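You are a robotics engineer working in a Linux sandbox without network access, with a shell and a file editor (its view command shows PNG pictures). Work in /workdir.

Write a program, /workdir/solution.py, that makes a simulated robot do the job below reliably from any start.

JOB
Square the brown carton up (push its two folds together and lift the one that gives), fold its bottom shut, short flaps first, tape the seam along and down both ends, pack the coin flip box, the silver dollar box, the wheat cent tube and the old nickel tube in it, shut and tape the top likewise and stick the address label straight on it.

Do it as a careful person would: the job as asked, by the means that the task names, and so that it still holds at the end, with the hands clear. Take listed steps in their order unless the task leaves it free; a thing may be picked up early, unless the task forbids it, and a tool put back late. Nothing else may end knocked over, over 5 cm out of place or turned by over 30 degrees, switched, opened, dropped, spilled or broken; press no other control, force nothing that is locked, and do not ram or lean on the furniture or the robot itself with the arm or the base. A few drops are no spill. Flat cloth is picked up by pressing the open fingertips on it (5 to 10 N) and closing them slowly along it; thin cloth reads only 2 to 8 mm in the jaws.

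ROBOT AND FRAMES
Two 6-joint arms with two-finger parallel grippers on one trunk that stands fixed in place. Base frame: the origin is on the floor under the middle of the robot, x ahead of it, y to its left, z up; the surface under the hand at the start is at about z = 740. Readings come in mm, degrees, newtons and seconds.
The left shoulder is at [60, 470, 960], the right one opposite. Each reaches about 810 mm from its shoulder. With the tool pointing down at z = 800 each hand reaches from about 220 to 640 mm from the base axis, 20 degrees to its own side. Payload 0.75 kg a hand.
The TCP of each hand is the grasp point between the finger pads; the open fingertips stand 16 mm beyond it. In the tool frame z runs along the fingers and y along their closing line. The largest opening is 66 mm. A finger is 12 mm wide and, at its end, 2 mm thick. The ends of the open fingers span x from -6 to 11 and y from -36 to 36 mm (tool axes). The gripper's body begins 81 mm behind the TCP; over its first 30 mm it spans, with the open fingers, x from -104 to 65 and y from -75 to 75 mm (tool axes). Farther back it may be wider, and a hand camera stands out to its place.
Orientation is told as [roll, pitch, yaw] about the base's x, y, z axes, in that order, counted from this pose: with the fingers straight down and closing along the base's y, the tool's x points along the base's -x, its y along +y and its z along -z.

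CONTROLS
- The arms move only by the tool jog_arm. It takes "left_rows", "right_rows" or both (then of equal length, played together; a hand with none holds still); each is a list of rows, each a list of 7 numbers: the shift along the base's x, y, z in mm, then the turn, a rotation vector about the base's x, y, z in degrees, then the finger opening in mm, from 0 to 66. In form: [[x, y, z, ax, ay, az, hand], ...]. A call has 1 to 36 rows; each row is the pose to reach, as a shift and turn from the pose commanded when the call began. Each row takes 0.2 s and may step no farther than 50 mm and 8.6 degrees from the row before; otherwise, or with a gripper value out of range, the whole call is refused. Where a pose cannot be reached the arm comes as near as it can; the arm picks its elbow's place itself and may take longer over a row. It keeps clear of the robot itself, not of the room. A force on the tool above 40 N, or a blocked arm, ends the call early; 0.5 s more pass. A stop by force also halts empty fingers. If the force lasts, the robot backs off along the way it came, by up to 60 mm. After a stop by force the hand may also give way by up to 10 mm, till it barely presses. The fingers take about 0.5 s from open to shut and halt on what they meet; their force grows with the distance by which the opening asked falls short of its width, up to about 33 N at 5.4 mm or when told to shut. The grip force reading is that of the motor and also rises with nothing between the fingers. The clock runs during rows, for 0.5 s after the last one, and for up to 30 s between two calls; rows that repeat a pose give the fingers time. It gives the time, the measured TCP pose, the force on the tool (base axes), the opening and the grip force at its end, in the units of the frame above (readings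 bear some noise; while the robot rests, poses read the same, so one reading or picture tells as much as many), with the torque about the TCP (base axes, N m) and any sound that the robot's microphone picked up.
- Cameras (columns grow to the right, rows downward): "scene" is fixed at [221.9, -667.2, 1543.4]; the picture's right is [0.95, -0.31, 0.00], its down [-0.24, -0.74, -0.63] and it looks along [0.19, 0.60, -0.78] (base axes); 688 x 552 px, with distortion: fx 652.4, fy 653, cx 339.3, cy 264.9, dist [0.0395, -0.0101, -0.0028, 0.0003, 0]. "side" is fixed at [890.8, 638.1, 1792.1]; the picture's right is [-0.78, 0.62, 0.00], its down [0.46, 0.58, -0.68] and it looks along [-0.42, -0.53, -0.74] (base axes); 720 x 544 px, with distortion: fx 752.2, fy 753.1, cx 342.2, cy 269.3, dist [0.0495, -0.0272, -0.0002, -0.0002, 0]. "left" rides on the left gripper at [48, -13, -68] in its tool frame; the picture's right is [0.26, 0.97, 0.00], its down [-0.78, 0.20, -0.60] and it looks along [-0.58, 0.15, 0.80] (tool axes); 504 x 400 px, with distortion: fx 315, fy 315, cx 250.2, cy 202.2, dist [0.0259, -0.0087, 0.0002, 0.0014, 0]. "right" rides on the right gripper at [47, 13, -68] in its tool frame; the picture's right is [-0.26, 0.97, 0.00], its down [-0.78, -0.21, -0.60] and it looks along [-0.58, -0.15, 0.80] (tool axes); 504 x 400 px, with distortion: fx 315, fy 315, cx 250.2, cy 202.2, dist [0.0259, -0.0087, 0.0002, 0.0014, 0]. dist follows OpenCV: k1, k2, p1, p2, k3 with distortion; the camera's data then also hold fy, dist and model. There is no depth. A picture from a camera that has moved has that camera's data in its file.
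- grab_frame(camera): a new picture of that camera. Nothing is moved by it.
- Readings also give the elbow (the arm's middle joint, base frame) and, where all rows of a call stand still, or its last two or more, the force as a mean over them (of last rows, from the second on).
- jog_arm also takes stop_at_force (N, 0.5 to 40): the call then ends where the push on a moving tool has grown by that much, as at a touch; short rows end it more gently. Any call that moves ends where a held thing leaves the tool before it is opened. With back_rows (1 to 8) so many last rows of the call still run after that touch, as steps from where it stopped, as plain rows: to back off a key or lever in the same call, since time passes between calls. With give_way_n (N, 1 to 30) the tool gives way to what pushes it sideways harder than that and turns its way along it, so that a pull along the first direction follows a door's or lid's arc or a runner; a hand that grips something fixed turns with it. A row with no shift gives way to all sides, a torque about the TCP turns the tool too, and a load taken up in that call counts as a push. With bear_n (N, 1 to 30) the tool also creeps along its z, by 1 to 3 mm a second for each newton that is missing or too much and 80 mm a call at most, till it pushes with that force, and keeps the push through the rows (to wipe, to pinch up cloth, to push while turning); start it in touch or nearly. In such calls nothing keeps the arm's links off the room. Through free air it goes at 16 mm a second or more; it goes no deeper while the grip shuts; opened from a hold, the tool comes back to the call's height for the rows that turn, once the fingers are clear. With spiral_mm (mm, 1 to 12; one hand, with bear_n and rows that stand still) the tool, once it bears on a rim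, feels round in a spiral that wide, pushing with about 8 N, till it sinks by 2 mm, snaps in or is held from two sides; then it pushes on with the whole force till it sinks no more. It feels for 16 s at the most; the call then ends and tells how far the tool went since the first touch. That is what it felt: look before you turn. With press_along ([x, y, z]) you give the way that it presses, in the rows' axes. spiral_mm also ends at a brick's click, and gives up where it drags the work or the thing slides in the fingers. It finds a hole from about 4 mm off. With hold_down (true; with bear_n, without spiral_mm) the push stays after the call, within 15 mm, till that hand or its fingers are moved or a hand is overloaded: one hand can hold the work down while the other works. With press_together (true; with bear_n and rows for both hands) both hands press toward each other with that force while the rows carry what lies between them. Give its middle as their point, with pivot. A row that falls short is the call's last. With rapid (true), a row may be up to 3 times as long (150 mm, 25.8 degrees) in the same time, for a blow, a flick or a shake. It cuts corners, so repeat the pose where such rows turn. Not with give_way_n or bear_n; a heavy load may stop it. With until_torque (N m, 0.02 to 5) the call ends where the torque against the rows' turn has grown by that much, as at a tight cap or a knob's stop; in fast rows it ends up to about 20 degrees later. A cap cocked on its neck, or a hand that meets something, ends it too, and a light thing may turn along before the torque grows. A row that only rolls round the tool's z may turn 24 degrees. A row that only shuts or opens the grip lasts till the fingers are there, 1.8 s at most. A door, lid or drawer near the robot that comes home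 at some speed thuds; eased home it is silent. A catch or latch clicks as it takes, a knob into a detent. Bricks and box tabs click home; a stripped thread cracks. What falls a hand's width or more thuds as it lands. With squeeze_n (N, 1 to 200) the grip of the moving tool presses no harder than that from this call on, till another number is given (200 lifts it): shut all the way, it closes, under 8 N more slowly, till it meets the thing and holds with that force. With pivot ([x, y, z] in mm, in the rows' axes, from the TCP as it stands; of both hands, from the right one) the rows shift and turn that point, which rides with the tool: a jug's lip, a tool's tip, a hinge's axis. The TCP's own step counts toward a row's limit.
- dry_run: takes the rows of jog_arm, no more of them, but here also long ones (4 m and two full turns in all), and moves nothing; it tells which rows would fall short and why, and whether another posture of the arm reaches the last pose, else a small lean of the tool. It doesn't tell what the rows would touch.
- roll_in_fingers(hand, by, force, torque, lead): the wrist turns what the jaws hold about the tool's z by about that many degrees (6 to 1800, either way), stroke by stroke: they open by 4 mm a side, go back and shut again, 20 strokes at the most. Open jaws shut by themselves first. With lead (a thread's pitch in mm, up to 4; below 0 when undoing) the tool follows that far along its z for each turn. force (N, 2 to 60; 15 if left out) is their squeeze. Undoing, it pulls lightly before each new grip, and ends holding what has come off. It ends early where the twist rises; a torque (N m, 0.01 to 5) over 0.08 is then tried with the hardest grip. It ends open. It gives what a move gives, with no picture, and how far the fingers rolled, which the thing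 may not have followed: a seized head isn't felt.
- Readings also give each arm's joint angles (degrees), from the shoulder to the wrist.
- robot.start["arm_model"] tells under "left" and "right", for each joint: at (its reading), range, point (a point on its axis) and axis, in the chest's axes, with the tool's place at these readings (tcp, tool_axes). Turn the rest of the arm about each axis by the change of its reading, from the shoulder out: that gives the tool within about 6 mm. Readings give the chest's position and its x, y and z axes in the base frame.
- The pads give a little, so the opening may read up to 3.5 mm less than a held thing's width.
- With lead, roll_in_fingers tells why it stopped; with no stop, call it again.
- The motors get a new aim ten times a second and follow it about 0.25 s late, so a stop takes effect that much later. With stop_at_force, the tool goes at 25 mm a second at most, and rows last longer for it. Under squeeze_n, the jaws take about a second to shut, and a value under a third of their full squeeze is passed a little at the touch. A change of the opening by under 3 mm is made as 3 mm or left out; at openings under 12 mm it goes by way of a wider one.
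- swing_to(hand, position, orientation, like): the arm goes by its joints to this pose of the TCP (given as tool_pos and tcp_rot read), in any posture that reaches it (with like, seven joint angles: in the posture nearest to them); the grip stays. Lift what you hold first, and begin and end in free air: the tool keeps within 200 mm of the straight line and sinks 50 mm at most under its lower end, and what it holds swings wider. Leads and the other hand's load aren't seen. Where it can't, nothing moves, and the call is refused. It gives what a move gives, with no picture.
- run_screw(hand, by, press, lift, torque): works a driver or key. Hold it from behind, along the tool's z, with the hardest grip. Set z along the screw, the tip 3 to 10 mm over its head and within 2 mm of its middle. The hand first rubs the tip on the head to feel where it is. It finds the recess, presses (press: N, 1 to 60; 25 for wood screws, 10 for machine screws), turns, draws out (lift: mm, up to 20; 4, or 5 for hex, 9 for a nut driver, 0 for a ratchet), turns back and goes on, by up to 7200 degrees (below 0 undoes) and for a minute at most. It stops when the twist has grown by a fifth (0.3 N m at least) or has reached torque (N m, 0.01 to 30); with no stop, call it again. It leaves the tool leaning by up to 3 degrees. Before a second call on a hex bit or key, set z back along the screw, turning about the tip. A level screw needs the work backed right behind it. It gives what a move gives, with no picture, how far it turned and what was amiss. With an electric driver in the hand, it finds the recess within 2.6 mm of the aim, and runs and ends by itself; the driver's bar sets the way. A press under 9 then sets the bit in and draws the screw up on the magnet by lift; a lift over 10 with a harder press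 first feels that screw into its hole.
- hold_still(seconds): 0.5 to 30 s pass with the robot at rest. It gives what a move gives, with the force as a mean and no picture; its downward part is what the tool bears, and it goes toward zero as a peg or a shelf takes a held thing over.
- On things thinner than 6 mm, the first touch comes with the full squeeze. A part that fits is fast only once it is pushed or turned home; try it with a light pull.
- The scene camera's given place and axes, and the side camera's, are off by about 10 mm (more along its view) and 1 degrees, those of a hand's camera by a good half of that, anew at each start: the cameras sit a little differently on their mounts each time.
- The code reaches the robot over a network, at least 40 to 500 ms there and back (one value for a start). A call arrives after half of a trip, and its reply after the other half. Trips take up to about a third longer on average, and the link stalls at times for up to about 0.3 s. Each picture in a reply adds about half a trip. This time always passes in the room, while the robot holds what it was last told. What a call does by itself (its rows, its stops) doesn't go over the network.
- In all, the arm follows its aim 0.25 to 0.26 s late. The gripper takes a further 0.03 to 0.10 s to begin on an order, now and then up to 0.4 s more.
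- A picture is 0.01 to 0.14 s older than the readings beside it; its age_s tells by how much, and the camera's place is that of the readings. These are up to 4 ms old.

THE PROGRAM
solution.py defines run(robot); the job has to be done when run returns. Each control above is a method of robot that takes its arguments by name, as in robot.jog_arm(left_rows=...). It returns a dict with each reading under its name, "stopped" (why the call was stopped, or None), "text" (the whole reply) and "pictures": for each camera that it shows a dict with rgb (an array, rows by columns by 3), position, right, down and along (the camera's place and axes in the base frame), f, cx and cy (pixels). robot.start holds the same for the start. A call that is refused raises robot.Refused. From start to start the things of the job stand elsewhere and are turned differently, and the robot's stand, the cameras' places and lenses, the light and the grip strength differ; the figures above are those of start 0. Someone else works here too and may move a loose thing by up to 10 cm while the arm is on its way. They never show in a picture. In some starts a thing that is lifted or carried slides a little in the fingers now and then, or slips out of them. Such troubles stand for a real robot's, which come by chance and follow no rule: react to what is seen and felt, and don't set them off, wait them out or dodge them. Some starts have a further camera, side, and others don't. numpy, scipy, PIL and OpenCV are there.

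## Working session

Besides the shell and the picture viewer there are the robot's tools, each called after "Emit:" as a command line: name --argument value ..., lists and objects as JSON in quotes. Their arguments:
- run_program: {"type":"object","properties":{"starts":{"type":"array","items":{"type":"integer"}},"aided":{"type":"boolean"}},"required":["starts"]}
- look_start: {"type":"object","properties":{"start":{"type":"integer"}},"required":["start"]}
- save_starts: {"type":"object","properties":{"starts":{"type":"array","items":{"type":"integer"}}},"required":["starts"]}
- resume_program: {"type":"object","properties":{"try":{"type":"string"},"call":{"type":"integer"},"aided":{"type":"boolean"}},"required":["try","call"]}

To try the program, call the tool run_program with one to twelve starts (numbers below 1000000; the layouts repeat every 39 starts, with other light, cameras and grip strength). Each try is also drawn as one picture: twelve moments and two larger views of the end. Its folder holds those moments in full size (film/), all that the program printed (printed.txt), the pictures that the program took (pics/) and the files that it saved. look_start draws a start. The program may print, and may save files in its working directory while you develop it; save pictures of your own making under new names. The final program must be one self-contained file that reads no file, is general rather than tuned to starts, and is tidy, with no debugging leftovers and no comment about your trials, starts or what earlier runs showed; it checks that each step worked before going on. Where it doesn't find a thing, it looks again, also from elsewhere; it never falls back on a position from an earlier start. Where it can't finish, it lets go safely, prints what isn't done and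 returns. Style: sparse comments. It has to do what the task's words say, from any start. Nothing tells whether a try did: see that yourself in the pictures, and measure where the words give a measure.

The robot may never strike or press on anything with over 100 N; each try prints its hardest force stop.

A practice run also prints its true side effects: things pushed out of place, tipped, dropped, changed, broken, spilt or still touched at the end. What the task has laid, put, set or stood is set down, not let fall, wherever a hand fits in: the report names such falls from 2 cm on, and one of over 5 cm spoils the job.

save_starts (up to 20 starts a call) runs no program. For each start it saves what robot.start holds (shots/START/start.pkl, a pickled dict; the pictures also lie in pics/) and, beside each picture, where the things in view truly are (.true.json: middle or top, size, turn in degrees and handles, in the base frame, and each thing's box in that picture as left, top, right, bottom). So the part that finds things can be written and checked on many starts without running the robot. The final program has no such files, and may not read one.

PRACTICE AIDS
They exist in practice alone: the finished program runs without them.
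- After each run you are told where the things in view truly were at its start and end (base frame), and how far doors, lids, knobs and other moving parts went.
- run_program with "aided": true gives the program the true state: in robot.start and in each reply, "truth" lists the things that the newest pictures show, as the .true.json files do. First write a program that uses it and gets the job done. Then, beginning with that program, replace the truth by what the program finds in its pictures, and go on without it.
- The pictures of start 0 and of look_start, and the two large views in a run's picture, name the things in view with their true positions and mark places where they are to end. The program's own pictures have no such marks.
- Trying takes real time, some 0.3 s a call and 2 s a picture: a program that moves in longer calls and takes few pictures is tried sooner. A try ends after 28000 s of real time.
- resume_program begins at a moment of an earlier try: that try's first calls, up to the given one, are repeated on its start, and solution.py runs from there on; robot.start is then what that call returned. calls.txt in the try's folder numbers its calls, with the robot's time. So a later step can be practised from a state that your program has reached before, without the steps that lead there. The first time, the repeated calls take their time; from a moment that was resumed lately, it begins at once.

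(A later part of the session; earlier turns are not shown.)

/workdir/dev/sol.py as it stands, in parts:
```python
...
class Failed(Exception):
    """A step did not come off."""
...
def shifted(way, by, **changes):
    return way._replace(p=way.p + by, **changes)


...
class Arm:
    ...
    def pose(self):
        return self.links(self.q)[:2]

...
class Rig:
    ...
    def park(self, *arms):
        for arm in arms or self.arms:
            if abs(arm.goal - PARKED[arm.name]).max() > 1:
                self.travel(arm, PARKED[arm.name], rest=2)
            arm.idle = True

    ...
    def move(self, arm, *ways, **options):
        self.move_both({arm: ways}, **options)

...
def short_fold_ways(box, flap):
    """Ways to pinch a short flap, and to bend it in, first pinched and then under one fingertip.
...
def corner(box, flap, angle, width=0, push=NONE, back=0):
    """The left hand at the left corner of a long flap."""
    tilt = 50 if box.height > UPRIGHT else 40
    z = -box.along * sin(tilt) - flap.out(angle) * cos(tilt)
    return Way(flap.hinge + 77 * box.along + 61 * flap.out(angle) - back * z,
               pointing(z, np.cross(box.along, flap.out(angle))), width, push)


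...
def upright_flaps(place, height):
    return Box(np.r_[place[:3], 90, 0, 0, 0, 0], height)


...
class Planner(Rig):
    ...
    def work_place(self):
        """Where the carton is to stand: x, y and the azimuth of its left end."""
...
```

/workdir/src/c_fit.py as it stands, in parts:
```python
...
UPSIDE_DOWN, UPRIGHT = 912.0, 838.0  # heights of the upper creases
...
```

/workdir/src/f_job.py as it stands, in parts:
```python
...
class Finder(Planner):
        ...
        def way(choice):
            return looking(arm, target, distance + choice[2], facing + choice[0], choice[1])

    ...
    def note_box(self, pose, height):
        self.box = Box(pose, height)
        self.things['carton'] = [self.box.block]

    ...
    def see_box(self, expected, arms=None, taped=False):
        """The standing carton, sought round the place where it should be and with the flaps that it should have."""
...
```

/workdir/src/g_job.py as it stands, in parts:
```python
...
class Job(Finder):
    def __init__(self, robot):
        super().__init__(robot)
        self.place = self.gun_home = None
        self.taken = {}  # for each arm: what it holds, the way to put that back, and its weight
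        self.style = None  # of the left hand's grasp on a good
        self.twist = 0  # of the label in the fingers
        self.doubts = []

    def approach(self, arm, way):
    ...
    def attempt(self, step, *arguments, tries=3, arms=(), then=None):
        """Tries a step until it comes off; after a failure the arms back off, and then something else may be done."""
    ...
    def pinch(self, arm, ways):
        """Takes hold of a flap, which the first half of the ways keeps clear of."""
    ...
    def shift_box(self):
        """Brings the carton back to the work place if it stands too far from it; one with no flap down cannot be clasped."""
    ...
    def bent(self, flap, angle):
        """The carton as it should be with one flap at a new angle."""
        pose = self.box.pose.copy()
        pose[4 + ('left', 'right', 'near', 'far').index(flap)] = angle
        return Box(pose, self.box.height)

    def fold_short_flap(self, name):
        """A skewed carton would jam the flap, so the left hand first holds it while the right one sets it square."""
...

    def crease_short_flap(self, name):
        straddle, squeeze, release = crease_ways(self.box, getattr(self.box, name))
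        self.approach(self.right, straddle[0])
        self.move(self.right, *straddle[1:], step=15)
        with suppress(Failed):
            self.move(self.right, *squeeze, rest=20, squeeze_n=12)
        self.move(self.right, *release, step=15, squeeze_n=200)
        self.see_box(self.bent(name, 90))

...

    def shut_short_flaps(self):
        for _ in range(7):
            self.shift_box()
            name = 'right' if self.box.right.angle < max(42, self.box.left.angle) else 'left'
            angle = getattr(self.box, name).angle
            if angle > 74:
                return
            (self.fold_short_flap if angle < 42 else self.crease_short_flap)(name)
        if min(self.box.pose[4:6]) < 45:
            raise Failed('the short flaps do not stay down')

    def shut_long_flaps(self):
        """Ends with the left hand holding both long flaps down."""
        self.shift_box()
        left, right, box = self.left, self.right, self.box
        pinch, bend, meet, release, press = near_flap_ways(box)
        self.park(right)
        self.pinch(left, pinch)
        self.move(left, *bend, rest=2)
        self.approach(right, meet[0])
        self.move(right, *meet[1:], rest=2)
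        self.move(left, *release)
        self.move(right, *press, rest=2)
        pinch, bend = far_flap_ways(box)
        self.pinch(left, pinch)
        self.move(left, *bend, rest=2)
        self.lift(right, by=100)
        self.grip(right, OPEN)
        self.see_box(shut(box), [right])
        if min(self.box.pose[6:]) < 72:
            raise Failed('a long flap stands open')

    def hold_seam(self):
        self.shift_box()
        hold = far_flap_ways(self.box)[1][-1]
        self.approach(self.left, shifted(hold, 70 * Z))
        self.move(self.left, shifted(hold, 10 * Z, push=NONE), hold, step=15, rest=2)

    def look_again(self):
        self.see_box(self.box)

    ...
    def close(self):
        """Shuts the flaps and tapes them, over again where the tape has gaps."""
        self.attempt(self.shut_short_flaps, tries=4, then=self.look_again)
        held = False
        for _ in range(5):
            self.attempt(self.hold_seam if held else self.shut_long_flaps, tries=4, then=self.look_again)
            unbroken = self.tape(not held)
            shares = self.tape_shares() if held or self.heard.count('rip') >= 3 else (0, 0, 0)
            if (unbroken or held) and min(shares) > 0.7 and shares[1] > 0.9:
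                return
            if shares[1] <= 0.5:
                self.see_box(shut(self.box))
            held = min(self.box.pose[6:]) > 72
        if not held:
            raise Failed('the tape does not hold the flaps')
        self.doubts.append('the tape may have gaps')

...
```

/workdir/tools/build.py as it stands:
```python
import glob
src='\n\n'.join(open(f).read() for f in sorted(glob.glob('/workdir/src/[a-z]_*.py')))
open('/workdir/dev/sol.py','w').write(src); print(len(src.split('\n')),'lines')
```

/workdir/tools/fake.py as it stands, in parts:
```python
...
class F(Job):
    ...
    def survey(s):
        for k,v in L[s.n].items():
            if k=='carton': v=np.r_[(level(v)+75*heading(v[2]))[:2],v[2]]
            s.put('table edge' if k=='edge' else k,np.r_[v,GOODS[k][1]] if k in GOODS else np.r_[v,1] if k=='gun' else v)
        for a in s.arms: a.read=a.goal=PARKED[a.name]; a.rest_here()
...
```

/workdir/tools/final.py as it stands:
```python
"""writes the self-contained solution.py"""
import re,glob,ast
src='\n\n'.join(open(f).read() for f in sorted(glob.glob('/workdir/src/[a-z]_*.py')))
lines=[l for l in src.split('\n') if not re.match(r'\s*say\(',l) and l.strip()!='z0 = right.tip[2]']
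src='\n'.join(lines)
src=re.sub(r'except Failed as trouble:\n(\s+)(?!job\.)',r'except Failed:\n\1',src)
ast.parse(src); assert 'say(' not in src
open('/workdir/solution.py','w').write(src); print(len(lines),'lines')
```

```bash
cd /workdir && cp -r src /tmp/src_bak14 && python3 - <<'E'
f='src/g_job.py'; s=open(f).read()
def sub(a,b):
    global s
    assert s.count(a)==1,a
    s=s.replace(a,b)
sub('''    def crease_short_flap(self, name):
''','''    def free_right_flap(self, blocker):
        """Folds the right flap while the left hand holds back a long one that may lean into its way."""
        left, right, box = self.left, self.right, self.box
        hold = [corner(box, blocker, blocker.angle, 36, back=back) for back in (80, 0)]
        reach, bend = short_fold_ways(box, box.right)
        self.park(right)
        self.pinch(left, hold)
        self.move(left, corner(box, blocker, min(blocker.angle, 0) - 8, 0, -4 * Z), step=6, turn=3, rest=2)
        self.pinch(right, reach)
        self.move(right, *bend[:4], step=12, rest=2)
        self.move(left, hold[1], hold[1], *hold[::-1], shifted(hold[0], 50 * box.along))
        self.move(right, *bend[4:], step=12)
        self.see_box(self.bent('right', 70))

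    def crease_short_flap(self, name, force):
''')
sub("rest=20, squeeze_n=12)","rest=20, squeeze_n=force)")
a=s.index("    def shut_short_flaps(self):"); b=s.index("    def shut_long_flaps(self):")
s=s[:a]+'''    def shut_short_flaps(self):
        """A flap that springs back far would bar the long ones, so it is creased again, and harder."""
        creases = {'left': 0, 'right': 0}
        for _ in range(9):
            self.shift_box()
            box = self.box
            name = 'right' if box.right.angle < max(42, box.left.angle) else 'left'
            angle = getattr(box, name).angle
            if angle > (80 if box.height > UPRIGHT and creases[name] < 2 else 74):
                return
            if angle >= 42:
                self.crease_short_flap(name, 12 + 6 * min(creases[name], 2))
                creases[name] += 1
            elif name == 'left' or angle > 20:
                self.fold_short_flap(name)
            else:
                self.start_right_flap()
        if min(self.box.pose[4:6]) < 45:
            raise Failed('the short flaps do not stay down')

    def start_right_flap(self):
        """If the flap has not given, each long flap is held back in turn."""
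        if self.jams > 5:
            raise Failed('the right short flap does not give')
        if self.jams % 3:
            self.jams += 1
            self.free_right_flap(self.box.near if self.jams % 3 else self.box.far)
        else:
            self.fold_short_flap('right')
            self.jams += 1

    def clear_long_flaps(self):
        """Creases the short flaps again where they stand in the way of the long ones."""
        self.look_again()
        for name in ('right', 'left'):
            if max(self.box.pose[6:]) < 25 and 42 <= getattr(self.box, name).angle < 84:
                self.shift_box()
                self.crease_short_flap(name, 22)

'''+s[b:]
sub('''        self.attempt(self.shut_short_flaps, tries=4, then=self.look_again)
        held = False
''','''        self.jams, held = 0, False
        self.attempt(self.shut_short_flaps, tries=4, then=self.look_again)
''')
sub("self.shut_long_flaps, tries=4, then=self.look_again)","self.shut_long_flaps, tries=4, then=self.clear_long_flaps)")
sub("        self.twist = 0  # of the label in the fingers\n","        self.twist = 0  # of the label in the fingers\n        self.jams = 0  # tries at folding the right short flap\n")
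open(f,'w').write(s)
E
python3 tools/final.py; grep -rh "^  box\|  box " runs/120_start*/printed.txt | head -24 | cut -c1-150; grep -n "say(" src/c_fit.py | head; sed -n 1,60p tools/fake.py; cat tools/fakeall.sh
```

```text
2539 lines
"""runs the job's logic without the simulator: the arms go where they are told, and things are where they should be"""
import sys,inspect,traceback; sys.path.insert(0,'/workdir/dev')
import os; os.chdir('/tmp')
from dev import *
import sol
L=pickle.load(open('/workdir/dev/layouts.pkl','rb'))
class F(Job):
    def __init__(s,n,seed=0):
        super().__init__(Fake(n)); s.n=n; s.rows={}; s.pics=0; s.calls=0; s.rng=np.random.default_rng(seed+n); s.log=[]; s.tight={}
    def where(s):
        return [f.function for f in inspect.stack(0) if f.filename.endswith('sol.py')]
    def call(s,control,**k):
        s.calls+=1; w=s.where()
        key='look' if 'view_from' in w else 'park' if 'park' in w else 'travel' if 'travel' in w else 'work'
        s.rows[key]=s.rows.get(key,0)+len(k.get('left_rows') or k.get('right_rows') or ())*.2+.7
        if 'rows' in ''.join(k): s.heard+='rip '*4
        return dict(stopped=None,text='')
    def check(s,reply,arms): pass
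    def play(s,steps,rest=0,**k):
        w=s.where()
        for a,run in steps.items():
            q=np.array([r[0] for r in run])
            ig=('table',) if 'travel' in w else ('table','carton','board')+('gun','feeder')*('open_sheet' not in w)+tuple(GOODS)*('take_good' in w or 'set_down' in w)
            if 'carton' in s.things or 1:
                r=s.room(a,q,a.width,ig,alone=True).min(); o=s.apart(a,q).min() if len(steps)==1 else 99
                name=next((f for f in w if f not in('play','move','move_both','travel','approach','grip','lift','settle')),'park')
                if r<-3:
                    name+='>'+min((k for k in s.things if k not in ig),key=lambda k:s.room(a,q,a.width,[x for x in s.things if x!=k],alone=True).min())[:7]
                pass
                if r<-3: s.tight[name+'.'+a.name[0]+'T'*('travel' in w)]=min(round(r),s.tight.get(name+'.'+a.name[0]+'T'*('travel' in w),0))
                if o<0: s.tight[name+'.arms']=min(round(o),s.tight.get(name+'.arms',0))
        super().play(steps,rest,**k)
        for a in steps: a.read=a.goal-a.offset; a.opening=a.width
    def swing(s,a,q): super().swing(a,q); a.read=a.goal
    def grip(s,a,width,**k):
        super().grip(a,width,**k); f=inspect.stack(0)[1]
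        if width==0: a.opening={'pinch':2.4,'take_gun':22}.get(f.function) or f.frame.f_locals['pose'][5]-1
        return a.opening
    def picture(s,name): s.pics+=1
    def survey(s):
        for k,v in L[s.n].items():
            if k=='carton': v=np.r_[(level(v)+75*heading(v[2]))[:2],v[2]]
            s.put('table edge' if k=='edge' else k,np.r_[v,GOODS[k][1]] if k in GOODS else np.r_[v,1] if k=='gun' else v)
        for a in s.arms: a.read=a.goal=PARKED[a.name]; a.rest_here()
    def recognise(s,name,views,reach=None):
        if name=='carton' and 'locate' in s.where(): s.put(name,s.squaring_place(s.places[name],s.place)[0])
        s.put(name,s.places[name]); return True
    def squaring(s,pose,leans=None): r=super().squaring(pose,leans); s.lean=(np.array(r[0])-(pose[2],0,0)).round(),round(float(r[1]),2); return r
    def see_gun(s): s.pics+=2; return Found(vec(-6,50),1,40)
    def see_roll(s):
        next(s.looks(level(s.box.rim,TABLE+100),s.arms,420)); s.quarters=2; s.note_box(np.r_[s.place+s.rng.normal(size=3)*(5,5,3),90,0,0,0,0],UPRIGHT)
    def seen_inside(s,name):
        assert s.view_from(s.right,s.box.at(0,0,-90),dip=80); return True
    def take_good(s,arm,name,tilt=None):
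        c,e=s.grasp(arm,name,s.places[name],tilt); s.log.append(f'{name[:4]}.{arm.name[0]}{tilt if arm is s.left and any(tilt) else ""}'+f'={e:.2f}'*bool(e<.5)); super().take_good(arm,name,tilt)
    def handover_place(s,name,tilt):
        r=super().handover_place(name,tilt); s.log.append(f'{name[:4]}.ho{r[1]:.2f}') if r[1]<.5 and 'hand_over' in s.where() else 0; return r
    def label_on_feeder(s): s.pics+=3; return False
    def see_label(s): s.see_box(s.box,taped=True); return vec(0,-24,0)
    def tape_shares(s):
cd /workdir; python3 tools/build.py >/dev/null; export OMP_NUM_THREADS=1
python3 tools/fake.py $(seq 0 2 38) > /tmp/f0.txt 2>&1 & python3 tools/fake.py $(seq 1 2 38) > /tmp/f1.txt 2>&1; wait; cat /tmp/f0.txt /tmp/f1.txt | grep -E "^[0-9]" | sort -n | tr -d "'" | cut -c1-330
```

```bash
cd /workdir && python3 - <<'E'
f='src/g_job.py'; s=open(f).read()
a=s.index("        if self.jams % 3:\n"); b=s.index("    def clear_long_flaps")
s=s[:a]+'''        blocker = (None, self.box.near, self.box.far)[self.jams % 3]
        if blocker is None:
            self.fold_short_flap('right')
        self.jams += 1
        if blocker is not None:
            self.free_right_flap(blocker)

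'''+s[b:]
open(f,'w').write(s)
E
python3 tools/final.py; sed -n 60,100p tools/fake.py; ls -d runs/120*; head -60 $(ls runs/120*/printed.txt | head -1) | cut -c1-150 | tail -42; grep -n "def fit_box" -A32 src/c_fit.py
```

```text
2539 lines
    def tape_shares(s):
        s.see_box(shut(s.box),taped=True); b=s.box; p=b.at(-112,0,-12); a=s.right
        if not s.view_from(a,p,np.clip(wrap(b.azimuth-azimuth_of(p-a.shoulder)),-70,70),270,40): s.log.append('NOVIEW')
        P,R=a.way[:2]; s.log.append('cos%.2f'%(unit(P+R@vec(47,13,-68)-p)@-b.along))
        return 1,1,1
def fit_box(views,e,reach,taped):
    w=J.where(); pose=e.pose.copy()
    if 'stand_up' in w or 'flip' in w: pose[:3]+=J.rng.normal(size=3)*(5,5,3)
    return Found(pose,1,25)
sol.fit_box=fit_box
sol.search=lambda views,shape,grid,*a,**k: Found(np.r_[J.sleeve[:3],88],1,25)
for n in map(int,sys.argv[1:]) if sys.argv[1:] else range(39):
    J=F(n); sol.say=lambda *a,**k: J.log.append(' '.join(map(str,a))+' @'+'/'.join(f'{f.name}:{f.lineno}' for f in traceback.extract_tb(sys.exc_info()[2])[1:3] or traceback.extract_tb(sys.exc_info()[2]))) if 'TROUBLE' in a[0] else 0; t=time.time(); end='ok'
    try:
        if os.environ.get('PACK'): J.survey(); J.place=J.work_place()[0]; J.lean=0; J.note_box(upright_flaps(J.place,UPRIGHT).pose,UPRIGHT); J.pack()
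        for w,step in J.steps()*(not os.environ.get('PACK')): step()
    except Failed as e: end=f'FAILED {w}: {e}'
    except Exception: end=traceback.format_exc()
    print(n,end,round(sum(J.rows.values())),J.place,J.twist,J.lean,J.tight,*dict.fromkeys(J.log),flush=True)
runs/120_start205
runs/120_start208
runs/120_start211
runs/120_start212
runs/120_start218
runs/120_start220
runs/120_start224
runs/120_start229
runs/120_start236
runs/120_start239
```

```bash
cd /workdir && find runs/120_start205 -maxdepth 1 | head; grep -n "def fit_box" -A32 src/*.py | cut -d- -f3- | cut -c1-170; for f in $(ls runs/120_start*/*.txt | grep -v calls); do grep -h "box" $f | grep -v check | sed -n 3,7p | cut -c1-120; echo; done | head -64
python3 tools/build.py >/dev/null; export OMP_NUM_THREADS=1
python3 - <<'E'
s=open('tools/fake.py').read()
s=s[:s.index("for n in map(int")]+'''
for n in map(int,sys.argv[1:]):
    J=F(n); sol.say=lambda *a,**k: 0
    J.survey(); J.place=J.work_place()[0]
    for h in (UPRIGHT,UPSIDE_DOWN):
        for k in ('near','far'):
            J.tight={}; end='ok'
            J.note_box(upright_flaps(J.place,h).pose,h)
            try: J.jams=1+(k=='far'); J.shut_short_flaps(); J.note_box(np.r_[J.place,90,75,75,0,0],h); J.clear_long_flaps()
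            except Failed as e: end=f'FAILED {e} '+'/'.join(f'{f.name}:{f.lineno}' for f in traceback.extract_tb(sys.exc_info()[2])[1:4])
            except Exception: end=traceback.format_exc()
            print(n,h,k,end,J.tight,flush=True)
'''
open('tools/fakejam.py','w').write(s)
E
(timeout 70 python3 tools/fakejam.py 13 0 17 > /tmp/f0.txt 2>&1 & timeout 70 python3 tools/fakejam.py 16 20 5 > /tmp/f1.txt 2>&1; wait); cat /tmp/f0.txt /tmp/f1.txt | cut -c1-220
```

```text
runs/120_start205
runs/120_start205/film
runs/120_start205/st_4.pkl
runs/120_start205/calls.txt
runs/120_start205/solution.py
runs/120_start205/st_t198.pkl
runs/120_start205/st_6.pkl
runs/120_start205/st_2.pkl
runs/120_start205/st_7.pkl
runs/120_start205/st_t536.pkl
src/f_job.py:321:def fit_box(views, expected, reach, taped):
    shape, loose = standing(expected.height, taped), vec(1, 1, 1, 1, *[not taped] * 4)
    shifts = np.arange(-reach, reach + 1, 10)
    shears = (-10, 0, 10) if expected.height > UPRIGHT and not taped else [0]
    grid = expected.pose + lattice(shifts, shifts, shifts / 2, shears, *[[0]] * 4)
    pose = search(views, shape, grid, vec(6, 6, 3, 3, 4, 4, 4, 4) * loose, keep=2).pose
    for i in () if taped else range(4, 8):
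        angles = np.arange(-12, 160 if i < 6 else 100, 3)
        scan = np.tile(pose, (len(angles), 1))
        scan[:, i] = angles
        surprise = np.minimum(1, ((angles - expected.pose[i]) / 25) ** 2)
        pose = scan[(scores(views, shape, scan, 2) - 600 * surprise).argmax()]
    return search(views, shape, pose[None], vec(2, 2, 1, 1.5, 2, 2, 2, 2) * loose, keep=1)


def tape_tint(views, box, points, normal):
    """How much the carton's colour at points of the seam differs from that beside them; nan where unseen."""
    tint = np.full(len(points), np.nan)
    for view in views:
        rows, columns = view.pixels(points[:, None] + vec(-14, -8, 8, 14, -44, -38, 38, 44)[:, None] * box.across)
        colour = np.log(cv2.GaussianBlur(view.rgb, (0, 0), 0.8)[rows, columns] + 10.0)
        seen = view.clear[rows, columns].all(1) & (unit(view.eye - points) @ normal > 0.3)
        change = np.median(colour[:, :4], 1) - np.median(colour[:, 4:], 1)
        tint = np.fmax(tint, np.where(seen & (change[:, 0] > -0.3), norm(change), np.nan))
    return tint
#100 box [ 430.3 -160.6  125.7   94.9   -2.8   -1.7   -0.2   -3.6] m22 true l0(-2,4,0) r1(1,4,0) n1(-3,5,0) f0(2,2,0)
#122 box [ 424.8 -159.   125.6   91.8   -3.5   63.8   -2.4   -4. ] m24 true l-1(-3,5,0) r66(1,5,0) n0(-2,7,0) f-1(0,3,0)
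#134 box [ 423.8 -156.9  124.6   90.8   66.3   64.    -3.7   -4.4] m26 true l67(-2,5,0) r66(1,5,0) n-2(-3,6,0) f-1(1,3,0
#145 box [ 429.4 -167.7  125.3   91.1   65.2   90.3   -3.2   -4.8] m27 true l67(-3,4,0) r92(1,4,0) n-1(-2,6,0) f-1(1,3,0
#156 box [ 422.8 -156.9  125.3   92.3   97.9   83.8   -3.4   -3.9] m27 true l99(-3,4,0) r85(1,5,0) n-1(-2,6,0) f-1(-1,3,


#87 box [ 432.5 -163.1  125.9   96.9   -1.4   -2.3    1.4   -3.4] m26 true l-0(-0,-3,0) r1(3,-5,0) n0(1,-2,0) f0(3,-5,0)
#107 box [ 426.1 -156.2  126.9   91.3   -0.6   63.1    0.9   -2.4] m29 true l-1(-0,-1,0) r65(3,-5,0) n1(1,-1,0) f0(2,-5,
#118 box [ 428.7 -154.5  125.9   91.3   63.7   63.5   -0.9   -2.7] m33 true l65(0,-1,0) r65(4,-5,0) n-0(2,-1,0) f0(2,-4,
#129 box [ 435.  -163.7  125.7   91.4   62.   100.5   -1.4   -2.6] m34 true l65(-0,-0,0) r104(3,-5,0) n-0(2,-1,0) f0(2,-
#139 box [ 428.5 -153.9  125.3   91.3   92.2   86.1   -1.2   -2.4] m32 true l94(-0,-0,0) r88(3,-4,0) n-0(2,-1,0) f0(2,-4


#130 box [ 416.8 -192.6  126.1   95.4   -0.7    0.1   -1.7   -1.4] m25 true l0(-3,-1,0) r1(1,-2,0) n0(-2,1,0) f0(0,-3,0)
#149 box [ 411.8 -187.7  126.6   91.3   -1.7   64.    -3.    -1. ] m28 true l-1(-2,0,0) r65(2,-1,0) n-1(-1,1,0) f-0(1,-2
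#160 box [ 414.8 -188.8  127.1   91.9   62.6   62.3   -2.7   -2.3] m29 true l64(-1,-2,0) r64(2,-2,0) n-1(-0,0,0) f-0(1,-
#170 box [ 419.3 -198.6  127.5   91.3   63.    93.    -2.5   -2.7] m30 true l64(-1,-1,0) r94(3,-2,0) n-1(0,-0,0) f-0(2,-
#179 box [ 411.6 -188.6  127.4   92.    93.1   87.2   -2.4   -2.8] m29 true l94(-1,-0,0) r88(2,-1,0) n-1(0,1,0) f-0(1,-3


#91 box [ 371.  -218.   116.3  101.6   -3.    -0.1   -2.2   -4. ] m23 true l0(-2,-1,0) r1(1,1,0) n-1(-1,2,0) f0(-0,-2,0)
#109 box [ 363.2 -203.2  117.4   93.1   -2.9   61.9   -0.7   -4.4] m26 true l-1(-2,-1,0) r63(1,0,0) n-1(-0,2,0) f0(-0,-2
#121 box [ 363.3 -201.8  116.5   92.5   60.    60.4   -1.    -4.5] m28 true l63(-2,-1,0) r63(1,1,0) n-1(-1,1,0) f-0(-1,-
#131 box [ 358.8 -191.2  115.6   92.2   97.8   60.8   -0.4   -4.9] m27 true l100(-2,-2,0) r63(2,0,0) n-1(-2,1,0) f-0(1,-
#144 box [ 366.9 -203.   118.5   92.    97.9   60.6   -0.3   -4.5] m28 true l100(-1,-0,0) r63(2,1,0) n-1(-0,2,0) f-0(1,-


#99 box [ 429.2 -158.7  126.    94.    -0.5   -3.8   -1.    -3.6] m23 true l0(2,-4,0) r1(6,-6,0) n0(4,-3,0) f0(5,-7,0)
#118 box [ 425.8 -155.2  125.3   91.    -3.8   63.1   -2.3   -2.9] m24 true l-0(-1,-1,0) r65(3,-5,0) n-0(0,-1,0) f-0(2,-
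#129 box [ 426.8 -152.7  124.9   91.3   63.8   62.8   -1.4   -3.9] m27 true l65(1,-3,0) r64(5,-5,0) n-1(2,-2,0) f-0(4,-6
#140 box [ 433.8 -164.2  125.2   91.1   63.1  100.9   -2.8   -3.1] m27 true l65(1,-2,0) r103(5,-5,0) n-1(2,-1,0) f-0(3,-
#150 box [ 428.3 -154.   124.7   91.4   93.5   88.2   -2.2   -2.7] m28 true l94(1,-2,0) r88(4,-5,0) n-1(2,-2,0) f-0(3,-5


#90 box [ 398.4 -205.5  116.2   97.6    1.1   -5.8    1.5   -4.9] m20 true l0(-4,-2,0) r0(-2,-9,0) n-0(-1,-3,0) f0(-5,-7
#108 box [ 393.4 -194.3  116.7   91.2   -2.9   61.2   -1.    -2.8] m21 true l-1(-8,-0,0) r64(-4,-8,0) n1(-4,-1,0) f-0(-6
#121 box [ 393.3 -189.6  116.5   91.4   63.8   61.1   -2.6   -2.1] m23 true l65(-7,0,0) r64(-3,-8,0) n-1(-4,-3,0) f-0(-6
#131 box [ 395.1 -198.7  117.1   91.    63.2   89.7   -2.7   -3.4] m26 true l64(-7,-0,0) r92(-4,-7,0) n-1(-4,-2,0) f-0(-
#141 box [ 390.1 -187.   117.8   91.8   89.8   83.9   -1.9   -3.2] m23 true l93(-7,-1,0) r87(-4,-6,0) n-1(-4,-1,0) f-0(-


#81 box [ 434.6 -165.5  126.    97.3    0.2   -3.3   -1.5   -3.7] m29 true l-0(-4,8,0) r0(-1,8,0) n-0(-4,10,0) f0(-1,7,0
#99 box [ 429.6 -157.8  126.5   91.7    0.2   63.2   -2.1   -2.9] m31 true l-0(-5,9,0) r64(-1,8,0) n-1(-4,11,0) f0(-3,7,
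#109 box [ 455.2 -194.5  125.1   91.4   17.4   61.7   -1.    -3.4] m30 true l17(-2,9,0) r64(1,8,0) n-1(-2,11,0) f-0(0,7,
#120 box [ 455.3 -193.   124.8   91.5   62.1   62.6   -1.8   -2.7] m34 true l64(-4,10,0) r64(-0,7,0) n-1(-2,10,0) f-0(-2
#130 box [ 449.2 -183.7  124.6   91.3   98.2   62.2   -2.7   -3.6] m31 true l100(-3,10,0) r64(0,8,0) n-1(-3,11,0) f-0(-0


#111 box [ 432.  -144.5  126.6  100.    -2.5   -2.9    0.8   -3.4] m22 true l0(1,-4,0) r0(4,-4,0) n0(3,-2,0) f0(3,-5,0)
#130 box [ 425.3 -130.5  127.5   92.1   -2.6   64.1    0.8   -3.6] m25 true l0(1,-3,0) r66(4,-4,0) n1(3,-2,0) f0(2,-5,0)
#142 box [ 424.8 -129.5  126.6   92.2   66.2   63.6   -0.9   -4.4] m26 true l68(1,-3,0) r66(4,-4,0) n-1(2,-1,0) f-0(2,-5
#151 box [ 430.  -136.9  127.9   92.2   66.5  108.7   -0.5   -3.6] m27 true l67(1,-3,0) r110(4,-2,0) n-1(2,-1,0) f-0(3,-
#161 box [ 422.5 -127.3  127.3   92.2   94.1   92.9    0.1   -5.6] m27 true l96(0,-4,0) r95(4,-4,0) n-1(2,-2,0) f-0(3,-6


#100 box [ 445.  -195.   126.2   99.5   -1.7   -1.8    1.4   -4.1] m21 true l0(1,-5,0) r0(5,-6,0) n-0(3,-4,0) f0(3,-8,0)
#120 box [ 436.8 -182.9  126.8   92.    -3.2   63.6    2.3   -5.3] m23 true l-1(1,-6,0) r66(4,-6,0) n1(2,-4,0) f-1(3,-7,
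#131 box [ 440.2 -182.5  126.2   91.6   61.7   64.     0.1   -4.6] m24 true l64(2,-3,0) r66(5,-6,0) n-0(3,-2,0) f-1(3,-6
#141 box [ 434.4 -176.2  126.3   92.1  107.8   64.3    0.2   -4.5] m24 true l107(1,-4,0) r65(5,-6,0) n-0(3,-3,0) f-1(2,-
#152 box [ 441.9 -185.3  126.6   92.    89.7   87.4   -0.2   -3.7] m24 true l91(1,-4,0) r89(5,-6,0) n-0(2,-3,0) f-1(3,-7


#91 box [ 432.9 -163.3  124.6   97.9    2.1   -0.7    1.6   -3.2] m26 true l0(5,-3,0) r1(8,-7,0) n0(6,-3,0) f0(6,-7,0)
13 838.0 near ok {}
13 838.0 far ok {}
13 912.0 near ok {}
13 912.0 far ok {}
0 838.0 near ok {}
0 838.0 far ok {}
0 912.0 near ok {}
0 912.0 far ok {}
17 838.0 near ok {}
17 838.0 far ok {}
17 912.0 near ok {}
17 912.0 far ok {}
16 838.0 near ok {}
16 838.0 far ok {}
16 912.0 near ok {}
16 912.0 far ok {}
20 838.0 near ok {}
20 838.0 far ok {}
20 912.0 near ok {}
20 912.0 far ok {}
5 838.0 near ok {}
5 838.0 far ok {}
5 912.0 near ok {}
5 912.0 far ok {}
```

```bash
cd /workdir && python3 tools/final.py && python3 -c "import solution" && diff /tmp/solution_121.py solution.py; cp solution.py /tmp/solution_124.py
```

```text
2539 lines
1894a1895
>         self.jams = 0  # tries at folding the right short flap
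2129c2130,2144
<     def crease_short_flap(self, name):
---
>     def free_right_flap(self, blocker):
>         """Folds the right flap while the left hand holds back a long one that may lean into its way."""
>         left, right, box = self.left, self.right, self.box
>         hold = [corner(box, blocker, blocker.angle, 36, back=back) for back in (80, 0)]
>         reach, bend = short_fold_ways(box, box.right)
>         self.park(right)
>         self.pinch(left, hold)
>         self.move(left, corner(box, blocker, min(blocker.angle, 0) - 8, 0, -4 * Z), step=6, turn=3, rest=2)
>         self.pinch(right, reach)
>         self.move(right, *bend[:4], step=12, rest=2)
>         self.move(left, hold[1], hold[1], *hold[::-1], shifted(hold[0], 50 * box.along))
>         self.move(right, *bend[4:], step=12)
>         self.see_box(self.bent('right', 70))
> 
>     def crease_short_flap(self, name, force):
2134c2149
<             self.move(self.right, *squeeze, rest=20, squeeze_n=12)
---
>             self.move(self.right, *squeeze, rest=20, squeeze_n=force)
2144c2159,2161
<         for _ in range(7):
---
>         """A flap that springs back far would bar the long ones, so it is creased again, and harder."""
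>         creases = {'left': 0, 'right': 0}
>         for _ in range(9):
2146,2148c2163,2166
<             name = 'right' if self.box.right.angle < max(42, self.box.left.angle) else 'left'
<             angle = getattr(self.box, name).angle
<             if angle > 74:
---
>             box = self.box
>             name = 'right' if box.right.angle < max(42, box.left.angle) else 'left'
>             angle = getattr(box, name).angle
>             if angle > (80 if box.height > UPRIGHT and creases[name] < 2 else 74):
2150c2168,2174
<             (self.fold_short_flap if angle < 42 else self.crease_short_flap)(name)
---
>             if angle >= 42:
>                 self.crease_short_flap(name, 12 + 6 * min(creases[name], 2))
>                 creases[name] += 1
>             elif name == 'left' or angle > 20:
>                 self.fold_short_flap(name)
>             else:
>                 self.start_right_flap()
2153a2178,2196
>     def start_right_flap(self):
>         """If the flap has not given, each long flap is held back in turn."""
>         if self.jams > 5:
>             raise Failed('the right short flap does not give')
>         blocker = (None, self.box.near, self.box.far)[self.jams % 3]
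>         if blocker is None:
>             self.fold_short_flap('right')
>         self.jams += 1
>         if blocker is not None:
>             self.free_right_flap(blocker)
> 
>     def clear_long_flaps(self):
>         """Creases the short flaps again where they stand in the way of the long ones."""
>         self.look_again()
>         for name in ('right', 'left'):
>             if max(self.box.pose[6:]) < 25 and 42 <= getattr(self.box, name).angle < 84:
>                 self.shift_box()
>                 self.crease_short_flap(name, 22)
> 
2293a2337
>         self.jams, held = 0, False
2295d2338
<         held = False
2297c2340
<             self.attempt(self.hold_seam if held else self.shut_long_flaps, tries=4, then=self.look_again)
---
>             self.attempt(self.hold_seam if held else self.shut_long_flaps, tries=4, then=self.clear_long_flaps)
```

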